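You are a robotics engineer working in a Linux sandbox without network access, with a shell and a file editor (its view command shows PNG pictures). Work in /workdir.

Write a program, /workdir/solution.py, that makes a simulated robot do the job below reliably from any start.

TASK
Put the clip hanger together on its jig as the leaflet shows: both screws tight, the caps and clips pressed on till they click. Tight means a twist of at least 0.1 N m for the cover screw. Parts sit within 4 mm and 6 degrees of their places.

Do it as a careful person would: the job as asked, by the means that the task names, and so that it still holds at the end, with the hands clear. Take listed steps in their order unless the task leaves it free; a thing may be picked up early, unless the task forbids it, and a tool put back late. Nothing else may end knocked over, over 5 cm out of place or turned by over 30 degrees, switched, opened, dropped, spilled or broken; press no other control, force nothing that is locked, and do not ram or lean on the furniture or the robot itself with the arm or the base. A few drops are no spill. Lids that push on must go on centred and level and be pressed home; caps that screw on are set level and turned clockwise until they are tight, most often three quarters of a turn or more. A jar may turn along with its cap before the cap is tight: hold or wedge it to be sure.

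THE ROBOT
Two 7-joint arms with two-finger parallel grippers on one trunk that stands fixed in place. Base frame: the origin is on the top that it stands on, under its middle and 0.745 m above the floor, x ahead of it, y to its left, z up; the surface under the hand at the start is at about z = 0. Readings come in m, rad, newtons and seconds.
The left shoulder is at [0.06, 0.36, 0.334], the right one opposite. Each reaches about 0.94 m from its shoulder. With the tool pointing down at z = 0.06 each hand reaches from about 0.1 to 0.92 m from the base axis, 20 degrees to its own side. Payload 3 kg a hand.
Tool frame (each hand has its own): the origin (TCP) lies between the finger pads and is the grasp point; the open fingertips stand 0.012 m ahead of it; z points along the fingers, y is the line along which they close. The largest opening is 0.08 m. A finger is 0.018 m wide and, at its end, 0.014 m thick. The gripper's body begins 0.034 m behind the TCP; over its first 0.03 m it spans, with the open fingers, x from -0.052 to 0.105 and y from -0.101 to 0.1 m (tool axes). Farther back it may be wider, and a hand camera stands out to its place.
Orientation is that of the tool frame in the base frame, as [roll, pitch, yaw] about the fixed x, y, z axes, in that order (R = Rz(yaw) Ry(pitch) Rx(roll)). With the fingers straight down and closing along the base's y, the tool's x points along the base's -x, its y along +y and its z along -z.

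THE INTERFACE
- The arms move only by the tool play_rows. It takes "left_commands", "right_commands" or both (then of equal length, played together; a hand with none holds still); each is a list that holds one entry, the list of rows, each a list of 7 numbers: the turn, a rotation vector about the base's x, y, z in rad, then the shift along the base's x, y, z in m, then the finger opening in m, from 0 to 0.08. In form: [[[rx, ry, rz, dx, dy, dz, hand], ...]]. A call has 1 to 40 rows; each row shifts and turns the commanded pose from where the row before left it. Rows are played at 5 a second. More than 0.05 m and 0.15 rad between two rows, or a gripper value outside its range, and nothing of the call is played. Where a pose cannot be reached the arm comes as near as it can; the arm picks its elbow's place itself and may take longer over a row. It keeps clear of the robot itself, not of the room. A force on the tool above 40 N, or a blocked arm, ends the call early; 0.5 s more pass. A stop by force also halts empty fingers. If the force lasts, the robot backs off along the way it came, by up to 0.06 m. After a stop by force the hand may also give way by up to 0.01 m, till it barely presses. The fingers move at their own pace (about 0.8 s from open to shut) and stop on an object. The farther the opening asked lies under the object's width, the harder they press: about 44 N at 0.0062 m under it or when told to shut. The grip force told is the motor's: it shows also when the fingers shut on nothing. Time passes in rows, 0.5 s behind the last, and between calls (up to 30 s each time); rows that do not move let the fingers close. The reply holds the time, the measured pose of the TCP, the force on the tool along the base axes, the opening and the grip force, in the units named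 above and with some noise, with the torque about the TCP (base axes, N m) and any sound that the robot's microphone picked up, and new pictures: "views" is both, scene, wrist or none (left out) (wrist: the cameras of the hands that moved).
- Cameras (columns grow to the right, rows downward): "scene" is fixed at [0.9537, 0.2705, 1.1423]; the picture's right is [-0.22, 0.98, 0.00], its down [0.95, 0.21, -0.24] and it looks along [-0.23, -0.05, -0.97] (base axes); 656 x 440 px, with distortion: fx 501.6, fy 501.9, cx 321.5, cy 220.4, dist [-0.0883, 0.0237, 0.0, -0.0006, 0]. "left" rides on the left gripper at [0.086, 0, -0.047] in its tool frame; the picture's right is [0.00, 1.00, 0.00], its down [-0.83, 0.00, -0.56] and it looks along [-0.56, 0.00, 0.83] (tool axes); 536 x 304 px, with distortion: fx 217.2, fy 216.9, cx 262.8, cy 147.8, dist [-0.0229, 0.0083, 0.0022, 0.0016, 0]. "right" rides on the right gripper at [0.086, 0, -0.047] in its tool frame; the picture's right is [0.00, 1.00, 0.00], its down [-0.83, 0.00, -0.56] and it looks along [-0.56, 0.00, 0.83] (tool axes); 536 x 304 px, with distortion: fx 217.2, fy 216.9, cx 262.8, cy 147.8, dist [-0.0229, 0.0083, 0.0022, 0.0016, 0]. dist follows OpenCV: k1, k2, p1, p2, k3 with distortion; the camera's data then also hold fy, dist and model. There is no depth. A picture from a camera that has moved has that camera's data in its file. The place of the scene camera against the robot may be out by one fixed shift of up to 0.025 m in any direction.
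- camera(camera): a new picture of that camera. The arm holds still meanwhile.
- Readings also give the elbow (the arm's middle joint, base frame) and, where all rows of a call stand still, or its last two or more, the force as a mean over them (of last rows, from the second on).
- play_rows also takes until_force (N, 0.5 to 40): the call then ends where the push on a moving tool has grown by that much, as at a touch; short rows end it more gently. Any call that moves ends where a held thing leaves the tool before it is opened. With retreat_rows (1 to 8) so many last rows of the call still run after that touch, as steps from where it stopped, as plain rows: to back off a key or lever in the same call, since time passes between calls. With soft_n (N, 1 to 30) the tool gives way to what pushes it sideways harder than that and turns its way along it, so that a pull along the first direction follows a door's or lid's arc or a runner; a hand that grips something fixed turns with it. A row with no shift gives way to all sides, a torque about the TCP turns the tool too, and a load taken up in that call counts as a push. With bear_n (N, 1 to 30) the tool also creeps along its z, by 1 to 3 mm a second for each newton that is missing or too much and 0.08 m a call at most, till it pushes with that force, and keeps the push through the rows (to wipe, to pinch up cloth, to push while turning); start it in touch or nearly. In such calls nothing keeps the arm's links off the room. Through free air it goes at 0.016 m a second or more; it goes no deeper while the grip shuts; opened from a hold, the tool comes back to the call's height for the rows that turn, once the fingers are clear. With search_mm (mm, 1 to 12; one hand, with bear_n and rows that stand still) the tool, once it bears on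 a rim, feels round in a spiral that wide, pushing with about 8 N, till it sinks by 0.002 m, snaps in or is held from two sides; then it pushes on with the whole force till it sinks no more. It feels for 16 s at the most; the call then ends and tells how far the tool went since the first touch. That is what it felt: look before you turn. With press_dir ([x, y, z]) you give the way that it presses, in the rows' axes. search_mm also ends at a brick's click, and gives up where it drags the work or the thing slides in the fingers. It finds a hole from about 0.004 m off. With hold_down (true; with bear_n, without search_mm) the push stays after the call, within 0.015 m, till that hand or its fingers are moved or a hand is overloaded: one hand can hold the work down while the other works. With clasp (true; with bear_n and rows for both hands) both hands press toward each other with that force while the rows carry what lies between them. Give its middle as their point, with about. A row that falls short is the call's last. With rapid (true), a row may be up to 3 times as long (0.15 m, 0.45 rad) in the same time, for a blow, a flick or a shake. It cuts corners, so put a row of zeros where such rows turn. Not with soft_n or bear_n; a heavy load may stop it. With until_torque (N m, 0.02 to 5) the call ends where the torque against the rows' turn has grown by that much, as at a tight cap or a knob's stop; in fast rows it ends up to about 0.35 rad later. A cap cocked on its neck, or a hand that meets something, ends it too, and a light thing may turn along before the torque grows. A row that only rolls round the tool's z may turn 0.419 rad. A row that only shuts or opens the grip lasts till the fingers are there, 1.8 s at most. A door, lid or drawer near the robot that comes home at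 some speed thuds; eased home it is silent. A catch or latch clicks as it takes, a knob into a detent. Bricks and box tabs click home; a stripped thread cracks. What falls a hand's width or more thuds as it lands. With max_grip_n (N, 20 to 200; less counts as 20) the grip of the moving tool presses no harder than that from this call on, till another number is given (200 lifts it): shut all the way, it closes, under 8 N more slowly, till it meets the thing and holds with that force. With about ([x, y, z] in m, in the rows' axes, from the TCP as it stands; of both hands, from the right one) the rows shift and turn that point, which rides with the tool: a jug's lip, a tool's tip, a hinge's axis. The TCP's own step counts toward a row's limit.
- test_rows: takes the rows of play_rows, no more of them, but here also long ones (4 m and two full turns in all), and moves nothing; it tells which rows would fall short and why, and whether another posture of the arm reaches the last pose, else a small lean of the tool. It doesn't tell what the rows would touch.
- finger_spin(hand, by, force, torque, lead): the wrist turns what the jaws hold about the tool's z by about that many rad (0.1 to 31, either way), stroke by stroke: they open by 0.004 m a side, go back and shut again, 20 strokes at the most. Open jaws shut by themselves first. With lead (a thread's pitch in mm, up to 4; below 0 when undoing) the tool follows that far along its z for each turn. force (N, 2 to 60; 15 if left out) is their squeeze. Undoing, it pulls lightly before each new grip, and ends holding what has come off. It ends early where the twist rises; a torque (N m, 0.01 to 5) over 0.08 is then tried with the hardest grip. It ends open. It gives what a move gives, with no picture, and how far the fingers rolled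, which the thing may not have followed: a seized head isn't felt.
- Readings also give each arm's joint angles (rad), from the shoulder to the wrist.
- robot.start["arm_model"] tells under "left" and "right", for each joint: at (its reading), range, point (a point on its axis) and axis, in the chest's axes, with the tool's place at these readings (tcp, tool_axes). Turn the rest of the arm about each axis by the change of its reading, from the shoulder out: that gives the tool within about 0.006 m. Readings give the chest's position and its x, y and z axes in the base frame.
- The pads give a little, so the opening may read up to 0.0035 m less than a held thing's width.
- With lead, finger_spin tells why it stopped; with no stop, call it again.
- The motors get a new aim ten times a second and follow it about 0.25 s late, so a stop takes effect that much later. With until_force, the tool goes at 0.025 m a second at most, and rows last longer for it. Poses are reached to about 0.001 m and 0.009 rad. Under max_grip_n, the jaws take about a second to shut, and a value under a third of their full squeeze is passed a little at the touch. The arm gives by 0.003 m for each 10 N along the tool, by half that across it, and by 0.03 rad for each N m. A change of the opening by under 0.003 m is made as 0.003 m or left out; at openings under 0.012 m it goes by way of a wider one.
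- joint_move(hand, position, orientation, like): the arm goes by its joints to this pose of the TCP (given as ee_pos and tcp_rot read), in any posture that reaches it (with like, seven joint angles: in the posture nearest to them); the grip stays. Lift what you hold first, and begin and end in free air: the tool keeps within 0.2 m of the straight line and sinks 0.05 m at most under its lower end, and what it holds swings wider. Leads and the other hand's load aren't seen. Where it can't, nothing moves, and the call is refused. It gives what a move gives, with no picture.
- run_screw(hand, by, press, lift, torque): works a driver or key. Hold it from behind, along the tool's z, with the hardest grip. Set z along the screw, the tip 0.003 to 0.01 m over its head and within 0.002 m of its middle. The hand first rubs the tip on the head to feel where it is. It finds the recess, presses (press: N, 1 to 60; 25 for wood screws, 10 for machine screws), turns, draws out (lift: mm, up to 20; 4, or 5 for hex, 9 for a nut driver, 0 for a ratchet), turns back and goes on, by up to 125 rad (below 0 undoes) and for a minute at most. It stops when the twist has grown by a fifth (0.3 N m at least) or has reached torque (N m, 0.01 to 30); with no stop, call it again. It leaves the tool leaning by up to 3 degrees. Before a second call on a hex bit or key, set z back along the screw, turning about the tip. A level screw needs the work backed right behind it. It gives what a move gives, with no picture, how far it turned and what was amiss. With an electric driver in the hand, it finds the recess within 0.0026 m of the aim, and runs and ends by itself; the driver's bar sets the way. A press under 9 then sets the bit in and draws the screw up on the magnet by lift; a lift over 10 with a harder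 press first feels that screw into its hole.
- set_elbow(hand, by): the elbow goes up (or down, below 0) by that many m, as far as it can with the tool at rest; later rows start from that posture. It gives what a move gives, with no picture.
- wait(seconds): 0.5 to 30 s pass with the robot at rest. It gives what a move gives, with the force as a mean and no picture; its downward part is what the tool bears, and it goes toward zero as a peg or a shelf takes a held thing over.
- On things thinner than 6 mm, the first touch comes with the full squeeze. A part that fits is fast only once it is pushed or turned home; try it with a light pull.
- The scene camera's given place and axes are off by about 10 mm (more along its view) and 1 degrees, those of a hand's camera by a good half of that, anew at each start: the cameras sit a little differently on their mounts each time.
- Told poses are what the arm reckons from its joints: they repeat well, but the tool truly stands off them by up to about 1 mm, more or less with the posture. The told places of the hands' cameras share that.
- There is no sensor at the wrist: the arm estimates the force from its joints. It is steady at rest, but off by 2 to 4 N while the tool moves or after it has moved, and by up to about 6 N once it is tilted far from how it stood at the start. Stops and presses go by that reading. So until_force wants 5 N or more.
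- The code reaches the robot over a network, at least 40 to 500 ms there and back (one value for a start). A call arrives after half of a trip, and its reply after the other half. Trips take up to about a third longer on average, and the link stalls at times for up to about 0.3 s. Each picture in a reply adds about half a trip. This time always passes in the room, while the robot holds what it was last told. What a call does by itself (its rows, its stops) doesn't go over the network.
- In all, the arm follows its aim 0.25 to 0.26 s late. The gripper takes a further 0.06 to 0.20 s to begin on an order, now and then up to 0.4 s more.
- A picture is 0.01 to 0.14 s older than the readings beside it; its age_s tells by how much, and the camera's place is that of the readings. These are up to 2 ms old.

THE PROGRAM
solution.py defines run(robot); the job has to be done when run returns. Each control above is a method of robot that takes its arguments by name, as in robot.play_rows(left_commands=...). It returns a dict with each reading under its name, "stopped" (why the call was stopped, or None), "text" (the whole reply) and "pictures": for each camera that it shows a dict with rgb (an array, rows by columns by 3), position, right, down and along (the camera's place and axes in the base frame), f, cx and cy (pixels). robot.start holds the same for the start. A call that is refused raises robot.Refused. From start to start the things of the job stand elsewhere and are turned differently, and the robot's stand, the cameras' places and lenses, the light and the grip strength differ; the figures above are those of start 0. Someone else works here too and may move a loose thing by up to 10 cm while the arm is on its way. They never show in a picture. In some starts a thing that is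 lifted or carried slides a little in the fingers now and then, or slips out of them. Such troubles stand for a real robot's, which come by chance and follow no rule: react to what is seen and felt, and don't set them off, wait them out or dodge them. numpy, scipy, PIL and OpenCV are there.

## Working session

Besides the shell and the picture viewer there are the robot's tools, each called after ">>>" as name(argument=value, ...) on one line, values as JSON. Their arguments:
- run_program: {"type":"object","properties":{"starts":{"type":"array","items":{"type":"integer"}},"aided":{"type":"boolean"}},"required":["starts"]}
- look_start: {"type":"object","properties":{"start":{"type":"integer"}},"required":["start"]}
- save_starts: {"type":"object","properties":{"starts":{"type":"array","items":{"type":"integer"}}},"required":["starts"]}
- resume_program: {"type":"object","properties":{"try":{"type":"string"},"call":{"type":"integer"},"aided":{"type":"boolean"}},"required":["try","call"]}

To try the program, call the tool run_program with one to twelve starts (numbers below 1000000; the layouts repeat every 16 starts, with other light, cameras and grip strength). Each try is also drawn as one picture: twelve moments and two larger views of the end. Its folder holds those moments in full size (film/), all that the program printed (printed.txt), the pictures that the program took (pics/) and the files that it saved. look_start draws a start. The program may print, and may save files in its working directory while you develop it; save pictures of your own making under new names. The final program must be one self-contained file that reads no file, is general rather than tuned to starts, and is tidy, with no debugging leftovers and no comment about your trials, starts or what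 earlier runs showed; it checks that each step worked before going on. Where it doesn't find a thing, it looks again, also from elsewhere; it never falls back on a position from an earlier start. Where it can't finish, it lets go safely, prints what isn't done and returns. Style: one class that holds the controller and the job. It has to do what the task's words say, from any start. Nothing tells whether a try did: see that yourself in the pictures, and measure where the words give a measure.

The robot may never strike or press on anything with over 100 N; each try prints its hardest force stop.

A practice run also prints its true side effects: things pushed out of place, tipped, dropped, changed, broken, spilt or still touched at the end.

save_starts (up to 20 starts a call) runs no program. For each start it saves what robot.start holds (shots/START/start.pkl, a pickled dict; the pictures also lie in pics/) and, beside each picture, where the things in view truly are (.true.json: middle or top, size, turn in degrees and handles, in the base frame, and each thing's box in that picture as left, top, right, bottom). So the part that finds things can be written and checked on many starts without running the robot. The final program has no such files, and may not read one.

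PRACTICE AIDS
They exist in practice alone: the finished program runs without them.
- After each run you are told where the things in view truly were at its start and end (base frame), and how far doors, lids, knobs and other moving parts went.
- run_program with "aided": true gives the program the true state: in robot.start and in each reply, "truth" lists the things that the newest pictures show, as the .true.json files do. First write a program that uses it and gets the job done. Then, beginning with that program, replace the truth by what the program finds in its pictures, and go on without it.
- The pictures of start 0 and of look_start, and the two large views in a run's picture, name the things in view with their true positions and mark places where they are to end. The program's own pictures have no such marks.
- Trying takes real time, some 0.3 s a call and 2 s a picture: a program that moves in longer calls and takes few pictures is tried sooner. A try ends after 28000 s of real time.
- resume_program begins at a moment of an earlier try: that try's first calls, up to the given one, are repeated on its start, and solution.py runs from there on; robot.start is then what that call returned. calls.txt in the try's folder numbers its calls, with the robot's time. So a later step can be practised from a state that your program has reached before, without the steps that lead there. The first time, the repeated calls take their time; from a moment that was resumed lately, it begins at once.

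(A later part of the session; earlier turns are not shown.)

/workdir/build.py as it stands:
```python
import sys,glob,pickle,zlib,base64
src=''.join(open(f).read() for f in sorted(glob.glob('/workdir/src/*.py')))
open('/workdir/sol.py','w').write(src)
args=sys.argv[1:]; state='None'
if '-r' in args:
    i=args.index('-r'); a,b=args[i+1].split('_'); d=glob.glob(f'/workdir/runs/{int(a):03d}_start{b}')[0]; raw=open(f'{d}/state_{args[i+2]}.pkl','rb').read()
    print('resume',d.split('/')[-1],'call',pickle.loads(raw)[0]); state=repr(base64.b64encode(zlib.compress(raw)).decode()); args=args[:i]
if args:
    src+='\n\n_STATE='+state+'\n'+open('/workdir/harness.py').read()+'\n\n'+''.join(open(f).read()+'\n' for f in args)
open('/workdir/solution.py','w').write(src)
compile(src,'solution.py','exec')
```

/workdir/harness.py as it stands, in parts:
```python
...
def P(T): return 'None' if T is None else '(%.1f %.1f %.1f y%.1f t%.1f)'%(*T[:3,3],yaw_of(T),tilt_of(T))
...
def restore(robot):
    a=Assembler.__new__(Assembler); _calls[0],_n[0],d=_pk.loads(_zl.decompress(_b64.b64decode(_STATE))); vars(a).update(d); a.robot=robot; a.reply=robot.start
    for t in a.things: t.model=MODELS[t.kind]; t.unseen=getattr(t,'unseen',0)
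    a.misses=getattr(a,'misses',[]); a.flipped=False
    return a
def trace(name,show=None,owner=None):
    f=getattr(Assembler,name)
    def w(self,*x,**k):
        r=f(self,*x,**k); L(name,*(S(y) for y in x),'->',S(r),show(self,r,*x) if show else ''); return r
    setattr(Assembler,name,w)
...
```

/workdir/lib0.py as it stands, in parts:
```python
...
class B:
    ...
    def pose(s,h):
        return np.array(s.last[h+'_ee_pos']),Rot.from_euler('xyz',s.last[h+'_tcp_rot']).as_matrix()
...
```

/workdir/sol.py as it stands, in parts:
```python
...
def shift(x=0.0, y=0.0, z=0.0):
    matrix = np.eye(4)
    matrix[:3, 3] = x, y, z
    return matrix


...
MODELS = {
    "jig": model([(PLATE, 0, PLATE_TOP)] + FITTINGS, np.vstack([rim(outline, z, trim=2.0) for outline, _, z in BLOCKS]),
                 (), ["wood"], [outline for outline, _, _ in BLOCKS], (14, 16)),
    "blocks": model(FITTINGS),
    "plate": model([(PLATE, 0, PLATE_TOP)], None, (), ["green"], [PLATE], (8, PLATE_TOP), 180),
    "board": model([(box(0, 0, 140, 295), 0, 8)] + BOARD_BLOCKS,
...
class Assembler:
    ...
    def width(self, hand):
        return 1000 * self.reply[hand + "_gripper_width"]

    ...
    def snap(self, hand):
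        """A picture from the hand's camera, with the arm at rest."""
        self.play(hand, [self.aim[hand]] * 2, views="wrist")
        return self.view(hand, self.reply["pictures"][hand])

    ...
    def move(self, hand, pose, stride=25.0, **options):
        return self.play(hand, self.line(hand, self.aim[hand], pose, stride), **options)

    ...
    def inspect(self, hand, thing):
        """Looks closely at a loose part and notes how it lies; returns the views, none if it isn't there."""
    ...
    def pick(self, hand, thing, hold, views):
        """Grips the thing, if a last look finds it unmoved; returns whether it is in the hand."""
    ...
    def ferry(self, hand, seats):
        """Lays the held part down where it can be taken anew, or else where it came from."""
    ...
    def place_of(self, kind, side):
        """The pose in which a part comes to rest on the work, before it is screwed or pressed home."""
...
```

```bash
cd /workdir; cat sim.py | tail -40; top -bn1 | head -12
```

```text
    for f in glob.glob(f'shots/{n}/pics/*.true.json'):
        j=json.load(open(f)); j=j['things'] if isinstance(j,dict) else j
        for t in j: seen[t['name'],tuple(np.round(t['centre'],2))]=t
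    for k,T,p,t in true_things(list(seen.values())):
        if k=='screw': T=frame(*p[:2],8*(p[2]>8),t['yaw'])@LYING if t['tilt']>50 else frame(*p[:2],0,177)@PROPPED
        if k=='leaflet': T[2,3]=0
        if k=='hook': T[2,3]=max(T[2,3],0)+.5
        if k=='cap': T=shift(*T[:3,3])
        if k in PARTS and k!='screw' and T[2,3]<1.5 and k!='hook': T[2,3]=0
        a.things.append(TH(k,T))
    a.jig=TH('jig',frame(415,20,0,90) if n%16==9 else frame(665,170,0,90)); a.things.append(a.jig)
    return a
STEPS=[(k,(k,s,0)) for k,s in(('yoke',0),('hook',0),('right arm',1),('left arm',-1),('cover',0),('screw',1),('screw',-1),('bar',0),('cap',1),('cap',-1),('clip',1),('clip',-1))]
def job(n):
    a=world(n); out=[]
    a.inspect=lambda h,t:[1]
    def pick(h,t,hold,v): a.held[h]=SimpleNamespace(thing=t,width=hold.width,source=t.pose,pose=hold.grasp); a.aim[h]=t.pose@hold.pose; out.append(h[0]+('%d'%tilt_of(t.pose@hold.pose) if tilt_of(t.pose@hold.pose)>2 else '')); return True
    def put(h,pose): a.held[h].thing.pose=pose; a.held[h]=None
    def survey(): raise RuntimeError('unseen')
    a.pick_flipped=lambda *x:out.append('F') or pick(*x)
    a.pick,a.put_down,a.survey=pick,put,survey; a.park=a.travel=lambda *x:None; a.move=lambda *x,**k:out.append('d')
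    for name,part in STEPS:
        if not part: continue
        kind,side,_=part; out.append(' '+kind[:2]+':'); t0=time.time()
        try:
            place=a.place_of(kind,side); seats=[place@spin(z=y) for y in range(0,360,max(MODELS[kind].turn,30))]
            h,seat=a.take(kind,seats); t=a.held[h].thing; a.held[h]=None
        except RuntimeError as e:
            lo=[t for t in a.things if t.kind==kind and not t.fitted]
            out.append('?' if not lo else 'FAIL'+P(lo[0].pose)); seat=place
            t=lo[0] if lo else TH(kind,place)
            if not lo: a.things.append(t)
        t.pose=seat@shift(z=-5*(kind=='screw')); t.fitted=True
        if time.time()-t0>10: out.append('(%ds)'%(time.time()-t0))
    return '%d %s'%(n,''.join(out))
if __name__=='__main__' and sys.argv[0]=='sim.py':
    ns=[int(x) for x in sys.argv[1:]] or sorted(int(d.split('/')[1]) for d in glob.glob('shots/*'))
    with mp.Pool(4) as p:
        for s in p.imap(job,ns):
            if sys.argv[1:] or 'FAIL' in s or 's)' in s or max(len(re.sub(r'\d','',x)) for x in s.split())>5: print(s[:330],flush=True)
top - 16:22:15 up 19:17,  0 users,  load average: 4.07, 3.49, 1.91
Tasks: 88 total, 5 running, 83 sleep, 0 d-sleep, 0 stopped, 0 zombie
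%Cpu(s):100.0 us,  0.0 sy,  0.0 ni,  0.0 id,  0.0 wa,  0.0 hi,  0.0 si,  0.0 st 
MiB Mem :   3984.7 total,   3096.9 free,    697.6 used,    450.5 buff/cache     
MiB Swap:      0.0 total,      0.0 free,      0.0 used.   3287.1 avail Mem 

  PID USER      PR  NI    VIRT    RES    SHR S  %CPU  %MEM     TIME+ COMMAND
15118 agent     20   0  572032 140748  19808 R  67.5   3.4   4:49.35 python3.13
15116 agent     20   0  562416 131164  19808 R  43.4   3.2   4:50.01 python3.13
15117 agent     20   0  566016 134812  19808 R  43.4   3.3   4:50.43 python3.13
15119 agent     20   0  560616 129572  19808 R  38.5   3.2   4:49.95 python3.13
    1 root      10 -10   67708  14816   9888 S   0.0   0.4   4:32.19 process_a+
```

```bash
cd /workdir; cat > x_t.py <<'E'
trace('ferry')
def run(robot):
    a=restore(robot); a.heard=''; a.misses=[]; a.flipped=False
    kind,depth,tests=FORCE
    model=MODELS[kind]; every=model.holds
    thing=next(t for t in a.things if t.kind==kind and not t.fitted); thing.model=model
    seats=[a.place_of(kind,0)]
    for test in tests:
        model.holds=[h for h in every if test(h)]
        plan=a.plan(thing,seats); 
        if not plan: print('no plan'); model.holds=every; continue
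        views=a.inspect(plan.hand,thing); plan=a.plan(thing,seats,[plan.hand])
        ok=a.pick(plan.hand,thing,plan.hold,views); model.holds=every
        print('pick',ok,P(plan.hold.pose),round(a.width(plan.hand),1))
        if ok:
            with suppress(InterruptedError):
                a.move(plan.hand,shift(z=30)@a.aim[plan.hand]); a.snap(plan.hand)
                print('held',[(t['centre'],t['tilt']) for t in a.reply['truth'] if kind in t['name']])
                a.ferry(plan.hand,seats)
            print('laid',P(thing.pose)); a.inspect(plan.hand,thing); print('seen',P(thing.pose))
FORCE=('hook',12,[lambda h:h.width==32.4,lambda h:h.width==32.4 and abs(h.pose[0,2])>.3])
E
python3 build.py x_t.py -r 55_253 yoke; cat /tmp/bash_jobs.1000/a673ac25ddbd/stdout | tail -n +13
```

```text
resume 055_start253 call 173
```

>>> resume_program(try="055_start253", call=173, aided=true)

```text
start 253: the program ran to its end; ended at 467 s after 45 calls; force stops 0; side effects: none; picture: runs/066_start253/film.png
truly, at the start (base frame, m): pinned yoke middle [0.834, -0.1, 0.012], turned -81.0 degrees; brass hook middle [0.679, -0.353, 0.005], turned 138.0 degrees; left hanger arm middle [0.628, -0.083, 0.017], turned 139.0 degrees; right hanger arm middle [0.818, 0.314, 0.017], turned 92.0 degrees; yoke cover middle [0.585, -0.165, 0.021], turned -180.0 degrees; cranked trouser bar middle [0.531, 0.521, 0.008], turned 176.0 degrees; cover screw middle [0.858, -0.227, 0.004], turned 48.0 degrees; cover screw middle [0.823, 0.146, 0.004], turned 113.0 degrees; domed cap middle [0.467, 0.07, 0.008], turned -127.0 degrees; trouser clip middle [0.763, 0.575, 0.007], turned 49.0 degrees; domed cap middle [0.45, 0.162, 0.008], turned -21.0 degrees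; trouser clip middle [0.672, 0.672, 0.007], turned 24.0 degrees; fittings board middle [0.667, -0.205, 0.009], turned 90.0 degrees; leaflet middle [0.305, 0.227, 0.133], turned 93.0 degrees; stubby screwdriver middle [0.566, 0.637, 0.052], turned -89.0 degrees; screwdriver stand middle [0.566, 0.64, 0.019], turned 95.0 degrees
truly, at the end (base frame, m): pinned yoke middle [0.665, 0.17, 0.024], turned -90.0 degrees; brass hook middle [0.674, 0.07, 0.017], turned 120.0 degrees; left hanger arm middle [0.628, -0.083, 0.017], turned 139.0 degrees; right hanger arm middle [0.818, 0.314, 0.017], turned 92.0 degrees; yoke cover middle [0.585, -0.165, 0.021], turned -180.0 degrees; cranked trouser bar middle [0.531, 0.521, 0.008], turned 176.0 degrees; cover screw middle [0.858, -0.227, 0.004], turned 48.0 degrees; cover screw middle [0.823, 0.146, 0.004], turned 113.0 degrees; domed cap middle [0.467, 0.07, 0.008], turned -127.0 degrees; trouser clip middle [0.763, 0.575, 0.007], turned 49.0 degrees; trouser clip middle [0.672, 0.672, 0.007], turned 24.0 degrees; fittings board middle [0.667, -0.205, 0.009], turned 90.0 degrees; leaflet middle [0.305, 0.227, 0.133], turned 93.0 degrees
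pick True (0.0 0.0 22.0 y0.0 t0.0) 31.5
held [([0.679, -0.352, 0.035], 3)]
laid (671.7 71.1 12.5 y119.8 t0.2)
seen (672.1 71.0 13.4 y119.5 t3.5)
pick True (0.6 -0.0 24.4 y180.0 t20.0) 31.5
held [([0.632, 0.05, 0.047], 3)]
laid (713.1 92.6 12.5 y120.0 t0.3)
seen (711.6 92.5 13.3 y119.9 t3.0)
```

```bash
cd /workdir; cat /tmp/bash_jobs.1000/a673ac25ddbd/stdout | tail -n +13; sed -i 's/^FORCE=.*/FORCE=("bar",19,[lambda h:abs(h.spot[0,3])==118,lambda h:abs(h.spot[0,3])==85,lambda h:abs(h.spot[0,3])==118 and abs(h.pose[0,2])>.3])/' x_t.py; python3 build.py x_t.py -r 55_253 yoke
```

```text
0  yo:r10l(11s) ho:l ri:l le:l co:l sc:rl45(14s) sc:rl45 ba:l ca:l ca:r cl:l10l cl:l20l
1  yo:rl(11s) ho:rl ri:l le:l co:l sc:rl45(26s) sc:rl45(14s) ba:l ca:l ca:l cl:l cl:l
2  yo:rl(11s) ho:rl ri:l le:r10l co:l sc:? sc:? ba:l ca:l ca:l cl:l cl:l10l
3  yo:rl(10s) ho:rl ri:l le:rl co:rl sc:rl45(22s) sc:r20l45(21s) ba:l ca:l ca:r10r(17s) cl:l cl:l
4  yo:rl(10s) ho:rl ri:l le:l10l co:l sc:ll45(20s) sc:rl45(11s) ba:l10l ca:l ca:r cl:l cl:l19l
5  yo:rl(10s) ho:rl ri:l le:r10l(10s) co:l sc:r45l45(19s) sc:rl45(13s) ba:l ca:l10l ca:l10r cl:l cl:ll
6  yo:rl ho:l ri:l le:l co:l sc:r45l45(10s) sc:rl45(25s) ba:l ca:l ca:l10l cl:l cl:l
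7  yo:rl(11s) ho:r10l ri:l le:l co:l sc:r10l45(33s) sc:l30l45(17s) ba:l ca:l ca:l cl:l cl:l
8  yo:rl(11s) ho:r10l ri:l le:r10l(10s) co:l sc:ll45(15s) sc:rl45 ba:l ca:rl(13s) ca:l10l cl:l cl:l
9  yo:r ho:r19l ri:l le:r co:r19l sc:rl45 sc:? ba:l ca:l ca:l10l(12s) cl:l cl:Fll
10  yo:rl(10s) ho:rl ri:ll le:r10l(11s) co:l sc:ll45(22s) sc:rl45(13s) ba:l ca:l ca:l cl:l cl:l
11  yo:rl(10s) ho:rl ri:l le:l19l(18s) co:l sc:l45 sc:r45l45 ba:l19l ca:l ca:r10r cl:l cl:l
12  yo:rl(10s) ho:rl ri:l le:l co:l sc:rl45(25s) sc:r10l45(15s) ba:l19l ca:l ca:l10l cl:ll cl:l10l
13  yo:r10l(12s) ho:rl ri:ll le:l co:l sc:ll45(29s) sc:r10l45(15s) ba:l ca:l10l ca:l10l cl:l cl:l
14  yo:l ho:rl ri:l le:l co:l sc:ll45(22s) sc:r20l45(16s) ba:l ca:l ca:l cl:l cl:l
15  yo:rl(10s) ho:rl ri:ll le:rl(10s) co:l sc:ll45(15s) sc:ll45 ba:l ca:l ca:l cl:l cl:l
100  yo:rl(11s) ho:rl ri:l le:l10l co:l sc:ll45(20s) sc:rl45(11s) ba:l10l ca:l ca:r cl:l cl:l19l
101  yo:rl(10s) ho:rl ri:l le:r10l(10s) co:l sc:r45l45(18s) sc:rl45(12s) ba:l ca:l10l ca:l10r cl:l cl:ll
102  yo:rl ho:l ri:l le:l co:l sc:r45l45 sc:rl45(24s) ba:l ca:l ca:l10l cl:l cl:l
103  yo:rl(10s) ho:r10l ri:l le:l co:l sc:r10l45(31s) sc:l30l45(16s) ba:l ca:l ca:l cl:l cl:l
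104  yo:rl(10s) ho:r10l ri:l le:r10l(10s) co:l sc:l45 sc:rl45 ba:l ca:rl(12s) ca:l10l cl:l cl:l
106  yo:rl ho:rl ri:ll le:r10l(10s) co:l sc:ll45(21s) sc:rl45(13s) ba:l ca:l ca:l cl:l cl:l
107  yo:rl(10s) ho:rl ri:l le:l19l(16s) co:l sc:? sc:? ba:l19l ca:l ca:r10r cl:l cl:l
108  yo:rl(10s) ho:rl ri:l le:l co:l sc:rl45(24s) sc:r10l45(14s) ba:l19l ca:l ca:l10l cl:ll cl:l10l
109  yo:r10l(11s) ho:rl ri:ll le:l co:l sc:ll45(29s) sc:r10l45(15s) ba:l ca:l10l ca:l10l cl:l cl:l
110  yo:l ho:rl ri:l le:l co:l sc:ll45(22s) sc:r20l45(15s) ba:l ca:l ca:l cl:l cl:l
111  yo:rl(10s) ho:rl ri:ll le:rl(10s) co:l sc:ll45 sc:? ba:l ca:l ca:l cl:l cl:l
112  yo:r10l(11s) ho:l ri:l le:l co:l sc:rl45(13s) sc:rl45 ba:l ca:l ca:r cl:l10l cl:l20l
113  yo:rl(11s) ho:rl ri:l le:l co:l sc:rl45(26s) sc:rl45(13s) ba:l ca:l ca:l cl:l cl:l
114  yo:rl(10s) ho:rl ri:l le:r10l co:l sc:r20l45 sc:? ba:l ca:l ca:l cl:l cl:l10l
115  yo:rl(10s) ho:rl ri:l le:rl co:rl sc:rl45(22s) sc:r20l45(19s) ba:l ca:l ca:r10r(16s) cl:l cl:l
116  yo:rl(10s) ho:rl ri:l le:l10l co:l sc:ll45(19s) sc:rl45(10s) ba:l10l ca:l ca:r cl:l cl:l19l
117  yo:rl ho:rl ri:l le:r10l(10s) co:l sc:r45l45(26s) sc:rl45(12s) ba:l ca:l10l ca:l10r cl:l cl:ll
118  yo:rl ho:l ri:l le:l co:l sc:r45l45 sc:rl45(24s) ba:l ca:l ca:l10l cl:l cl:l
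119  yo:rl(10s) ho:r10l ri:l le:l co:l sc:r10l45(32s) sc:l30l45(16s) ba:l ca:l ca:l cl:l cl:l
120  yo:rl(10s) ho:r10l ri:l le:r10l(10s) co:l sc:l45 sc:rl45 ba:l ca:rl(12s) ca:l10l cl:l cl:l
121  yo:r ho:r19l ri:l le:r co:r19r sc:rr45 sc:? ba:l ca:l ca:l10l(12s) cl:l cl:Fl10l
122  yo:rl(10s) ho:rl ri:ll le:r10l(11s) co:l sc:ll45(21s) sc:rl45(12s) ba:l ca:l ca:l cl:l cl:l
123  yo:rl(10s) ho:rl ri:l le:l19l(17s) co:l sc:l45 sc:? ba:l ca:l ca:r10r cl:l cl:l
124  yo:rl(10s) ho:rl ri:l le:l co:l sc:rl45(24s) sc:r10l45(14s) ba:l19l ca:l ca:l10l cl:ll cl:l10l
125  yo:r10l(11s) ho:rl ri:ll le:l co:l sc:ll45(27s) sc:r10l45(14s) ba:l ca:l10l ca:l10l cl:l cl:l
126  yo:l ho:rl ri:l le:l co:l sc:ll45(21s) sc:r20l45(15s) ba:l ca:l ca:l cl:l cl:l
127  yo:rl ho:rl ri:ll le:rl co:l sc:ll45(16s) sc:ll45 ba:l ca:l ca:l cl:l cl:l
128  yo:r10l(10s) ho:l ri:l le:l co:l sc:rl45(12s) sc:rl45 ba:l ca:l ca:r cl:l10l cl:l20l
129  yo:rl(10s) ho:rl ri:l le:l co:l sc:rl45(25s) sc:rl45(13s) ba:l ca:l ca:l cl:l cl:l
130  yo:rl(10s) ho:rl ri:l le:r10l co:l sc:r20l45 sc:? ba:l ca:l ca:l cl:l cl:l10l
131  yo:rl ho:rl ri:l le:rl co:rl sc:rl45(21s) sc:r20l45(19s) ba:l ca:l ca:r10r(15s) cl:l cl:l
132  yo:rl(10s) ho:rl ri:l le:l10l co:l sc:ll45(19s) sc:rl45(10s) ba:l10l ca:l ca:r cl:l cl:l19l
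133  yo:rl ho:rl ri:l le:r10l(10s) co:l sc:r45l45(16s) sc:rl45(11s) ba:l ca:l10l ca:l10r cl:l cl:ll
134  yo:rl ho:l ri:l le:l co:l sc:r45l45 sc:rl45(21s) ba:l ca:l ca:l10l cl:l cl:l
135  yo:rl(10s) ho:r10l ri:l le:l co:l sc:r10l45(29s) sc:l30l45(14s) ba:l ca:l ca:l cl:l cl:l
136  yo:rl ho:r10l ri:l le:r10l co:l sc:ll45(14s) sc:rl45 ba:l ca:rl(12s) ca:l10l cl:l cl:l
138  yo:rl ho:rl ri:ll le:r10l(10s) co:l sc:ll45(19s) sc:rl45 ba:l ca:l ca:l cl:l cl:l
139  yo:rl ho:rl ri:l le:l19l(13s) co:l sc:? sc:? ba:l ca:l ca:r10r cl:l cl:l
resume 055_start253 call 173
```

>>> resume_program(try="055_start253", call=173, aided=true)

```text
start 253: the program crashed; ended at 375 s after 0 calls; force stops 0; side effects: none; picture: runs/067_start253/film.png
truly, at the start (base frame, m): pinned yoke middle [0.834, -0.1, 0.012], turned -81.0 degrees; brass hook middle [0.679, -0.353, 0.005], turned 138.0 degrees; left hanger arm middle [0.628, -0.083, 0.017], turned 139.0 degrees; right hanger arm middle [0.818, 0.314, 0.017], turned 92.0 degrees; yoke cover middle [0.585, -0.165, 0.021], turned -180.0 degrees; cranked trouser bar middle [0.531, 0.521, 0.008], turned 176.0 degrees; cover screw middle [0.858, -0.227, 0.004], turned 48.0 degrees; cover screw middle [0.823, 0.146, 0.004], turned 113.0 degrees; domed cap middle [0.467, 0.07, 0.008], turned -127.0 degrees; trouser clip middle [0.763, 0.575, 0.007], turned 49.0 degrees; domed cap middle [0.45, 0.162, 0.008], turned -21.0 degrees; trouser clip middle [0.672, 0.672, 0.007], turned 24.0 degrees; fittings board middle [0.667, -0.205, 0.009], turned 90.0 degrees; leaflet middle [0.305, 0.227, 0.133], turned 93.0 degrees; stubby screwdriver middle [0.566, 0.637, 0.052], turned -89.0 degrees; screwdriver stand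 middle [0.566, 0.64, 0.019], turned 95.0 degrees
truly, at the end (base frame, m): pinned yoke middle [0.665, 0.17, 0.024], turned -90.0 degrees; brass hook middle [0.679, -0.353, 0.005], turned 138.0 degrees; left hanger arm middle [0.628, -0.083, 0.017], turned 139.0 degrees; right hanger arm middle [0.818, 0.314, 0.017], turned 92.0 degrees; yoke cover middle [0.585, -0.165, 0.021], turned -180.0 degrees; cranked trouser bar middle [0.531, 0.521, 0.008], turned 176.0 degrees; cover screw middle [0.858, -0.227, 0.004], turned 48.0 degrees; cover screw middle [0.823, 0.146, 0.004], turned 113.0 degrees; domed cap middle [0.467, 0.07, 0.008], turned -127.0 degrees; trouser clip middle [0.763, 0.575, 0.007], turned 49.0 degrees; domed cap middle [0.45, 0.162, 0.008], turned -21.0 degrees; trouser clip middle [0.672, 0.672, 0.007], turned 24.0 degrees; leaflet middle [0.305, 0.227, 0.133], turned 93.0 degrees; fittings board middle [0.667, -0.205, 0.009], turned 90.0 degrees
Traceback (most recent call last):
  File "solution.py", line 1908, in run
    seats=[a.place_of(kind,0)]
           ~~~~~~~~~~^^^^^^^^
  File "solution.py", line 1740, in place_of
    right, left = self.studs().values()
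                  ~~~~~~~~~~^^
  File "solution.py", line 1728, in studs
    return {side: apply(self.part(kind).pose, (side * STUD[0], STUD[1], 14))
                        ~~~~~~~~~^^^^^^
  File "solution.py", line 1493, in part
    return next(thing for thing in self.work() if thing.kind == kind)
StopIteration
```

```bash
cd /workdir; sed -i 's/seats=\[a.place_of(kind,0)\]/seats=[a.jig.pose@shift(0,-60,30)]/' x_t.py; python3 build.py x_t.py -r 55_253 yoke
```

```text
resume 055_start253 call 173
```

>>> resume_program(try="055_start253", call=173, aided=true)

```text
start 253: the program ran to its end; ended at 549 s after 104 calls; force stops 0; side effects: none; picture: runs/068_start253/film.png
truly, at the start (base frame, m): pinned yoke middle [0.834, -0.1, 0.012], turned -81.0 degrees; brass hook middle [0.679, -0.353, 0.005], turned 138.0 degrees; left hanger arm middle [0.628, -0.083, 0.017], turned 139.0 degrees; right hanger arm middle [0.818, 0.314, 0.017], turned 92.0 degrees; yoke cover middle [0.585, -0.165, 0.021], turned -180.0 degrees; cranked trouser bar middle [0.531, 0.521, 0.008], turned 176.0 degrees; cover screw middle [0.858, -0.227, 0.004], turned 48.0 degrees; cover screw middle [0.823, 0.146, 0.004], turned 113.0 degrees; domed cap middle [0.467, 0.07, 0.008], turned -127.0 degrees; trouser clip middle [0.763, 0.575, 0.007], turned 49.0 degrees; domed cap middle [0.45, 0.162, 0.008], turned -21.0 degrees; trouser clip middle [0.672, 0.672, 0.007], turned 24.0 degrees; fittings board middle [0.667, -0.205, 0.009], turned 90.0 degrees; leaflet middle [0.305, 0.227, 0.133], turned 93.0 degrees; stubby screwdriver middle [0.566, 0.637, 0.052], turned -89.0 degrees; screwdriver stand middle [0.566, 0.64, 0.019], turned 95.0 degrees
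truly, at the end (base frame, m): pinned yoke middle [0.665, 0.17, 0.024], turned -90.0 degrees; brass hook middle [0.679, -0.353, 0.005], turned 138.0 degrees; left hanger arm middle [0.628, -0.083, 0.017], turned 139.0 degrees; right hanger arm middle [0.818, 0.314, 0.017], turned 92.0 degrees; yoke cover middle [0.585, -0.165, 0.021], turned -180.0 degrees; cranked trouser bar middle [0.635, 0.49, 0.008], turned 180.0 degrees; cover screw middle [0.858, -0.227, 0.004], turned 48.0 degrees; cover screw middle [0.823, 0.146, 0.004], turned 113.0 degrees; domed cap middle [0.467, 0.07, 0.008], turned -127.0 degrees; trouser clip middle [0.763, 0.575, 0.007], turned 49.0 degrees; domed cap middle [0.45, 0.162, 0.008], turned -21.0 degrees; trouser clip middle [0.672, 0.672, 0.007], turned 24.0 degrees; stubby screwdriver middle [0.566, 0.637, 0.052], turned -89.0 degrees; screwdriver stand middle [0.566, 0.64, 0.019], turned 95.0 degrees; leaflet middle [0.305, 0.227, 0.133], turned 93.0 degrees
pick True (-118.0 -28.0 14.0 y0.0 t0.0) 13.0
held [([0.53, 0.521, 0.037], 0)]
laid (615.2 497.6 0.9 y180.0 t0.2)
seen (615.8 497.0 -0.0 y-180.0 t0.0)
pick True (-85.0 -28.0 14.0 y0.0 t0.0) 13.3
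held [([0.617, 0.509, 0.037], 0)]
laid (634.3 497.4 -0.6 y-180.0 t0.2)
seen (634.6 496.7 -0.0 y179.9 t0.0)
pick True (-117.4 -28.0 16.4 y0.0 t20.0) 13.0
held [([0.636, 0.509, 0.037], 0)]
laid (634.1 477.9 0.1 y180.0 t0.1)
seen (633.7 477.4 -0.0 y-180.0 t0.0)
```

```bash
cd /workdir; for d in runs/03[3-9]* runs/04[0-9]* runs/05[0-8]*; do [ -f $d/log.txt ] && grep -H -o "the [a-z ]* slipped out" $d/log.txt | uniq | sed 's/runs.//; s/.log.txt//'; done | awk '{printf "%s; ", $0}'; echo; cat an.py | head -40
```

```text
import sys,re,glob
for d in sorted(glob.glob('/workdir/runs/%03d_*'%int(sys.argv[1]))):
    if len(sys.argv)>2 and d.split('start')[1] not in sys.argv[2:]: continue
    o=[]; n=0; low=999
    for l in open(d+'/log.txt'):
        m=re.match(r'\s+#(\d+) \d+s (\w+)',l)
        if m:
            n=int(m[1]); w=m[2]
            for p,t in(('left the tool','SLIP'),('leant','LEANT'),('blocked','BLOCKED'),('force on the tool (was|rose|exceeded|went)|over 40|above 40','FORCE'),('stretched','STRETCH'),('joint . at its end','JOINT'),('meet the','MEET'),('thud','THUD'),('crack','CRACK')):
                if re.search(p,l) and w!='raiseelbow': o.append('%s@%d'%(t,n))
            if 'snap' in l and 'heard' in l: o.append('snap%s'%re.search(r'F \[.*?(\S+)\]',l)[1])
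            continue
        if l.startswith('STEP'): o.append('|'+l.split()[1][:5].replace('screw','s')+l.strip()[-1]*l.strip()[-1].isdigit()+'@%d'%n)
        elif l.startswith('inspect') and '-> []' in l: o.append('unseen@%d'%n)
        elif re.match('(pick|insert|check|run_down|snap_on) ',l) and '-> False' in l: o.append('no%s@%d'%(l.split()[0],n))
        elif l.startswith('find_again'): o.append('again')
        elif l.startswith('survey') and o: o.append('survey')
        elif l.startswith('ferry'): o.append('f')
        elif l.startswith('feel'): o.append('~%.0f'%float(l.split('-> ')[1].split()[0]))
        elif l.startswith('lower') and l.split(' -> ')[0].split()[-1]=='4': 
            h=float(l.split('-> ')[1].split()[0]); o.append('v%.0f'%h) if abs(h)>1.5 else 0
    s=' '.join(o)
    print(d.split('start')[1],n,s[:int(__import__('os').environ.get('W',520))])
```

```bash
cd /workdir; for r in 33 36 45 55; do W=5000 python3 an.py $r | python3 -c "
import sys,re
for l in sys.stdin:
    w=l.split(); step=''; o=[]
    for x in w[2:]:
        if x[0]=='|': step=x[1:].split('@')[0]
        elif x.startswith('SLIP'): o.append('SLIP:'+step)
        elif x.startswith('again'): o.append('again:'+step)
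        elif x.startswith('nopick'): o.append('nopick:'+step)
    print($r,w[0],'last',step,*o[:8])
"; done
```

```text
33 208 last hook SLIP:hook
33 209 last lefta
33 210 last 
33 211 last bar
33 212 last bar
33 213 last clip22
33 214 last s1 SLIP:yoke
33 215 last s2
36 226 last clip22 nopick:right nopick:s1
36 227 last cap11 SLIP:lefta SLIP:s1 nopick:s1 nopick:s1
36 228 last s1 SLIP:hook SLIP:cover again:s1 again:s1 again:s1 again:s1 again:s1 again:s1
36 229 last cover SLIP:cover again:cover
36 230 last hook
36 231 last bar nopick:bar nopick:bar nopick:bar
36 232 last s2 SLIP:hook SLIP:hook again:s2 again:s2 again:s2 again:s2 again:s2 again:s2
36 234 last clip22
36 235 last clip22 SLIP:yoke
36 236 last clip22 nopick:bar nopick:clip11
36 237 last clip22
36 238 last clip22 SLIP:yoke SLIP:yoke
45 239 last clip22 SLIP:hook SLIP:cap22 SLIP:clip11
45 240 last clip22 SLIP:yoke SLIP:hook SLIP:cover nopick:s1
45 241 last clip22 nopick:s2 nopick:s2 nopick:s2
45 242 last clip22 again:s1 nopick:s1
45 243 last s2
45 244 last s2
45 245 last clip22
45 247 last clip22
45 248 last clip22
45 250 last clip22 SLIP:tight
45 251 last clip22
45 252 last clip22
55 253 last clip22 SLIP:bar
55 254 last clip22 nopick:s2
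55 255 last clip22 SLIP:yoke SLIP:right again:cap22
55 256 last clip22
55 257 last clip22
55 258 last clip22 SLIP:cover SLIP:cover nopick:s1 SLIP:clip22
55 259 last clip22
55 260 last clip22 SLIP:bar
55 261 last clip22
55 263 last clip22 SLIP:right SLIP:cover
55 264 last clip22
55 278 last s2 again:s1 nopick:s1 again:s1 again:s2 again:s2 again:s2 again:s2 nopick:s2
```

```bash
cd /workdir; python3 build.py x_dev.py; grep -n "LIMIT=" solution.py
```

```text
1927:LIMIT=1200; _guard('inspect'); _guard('survey')
```

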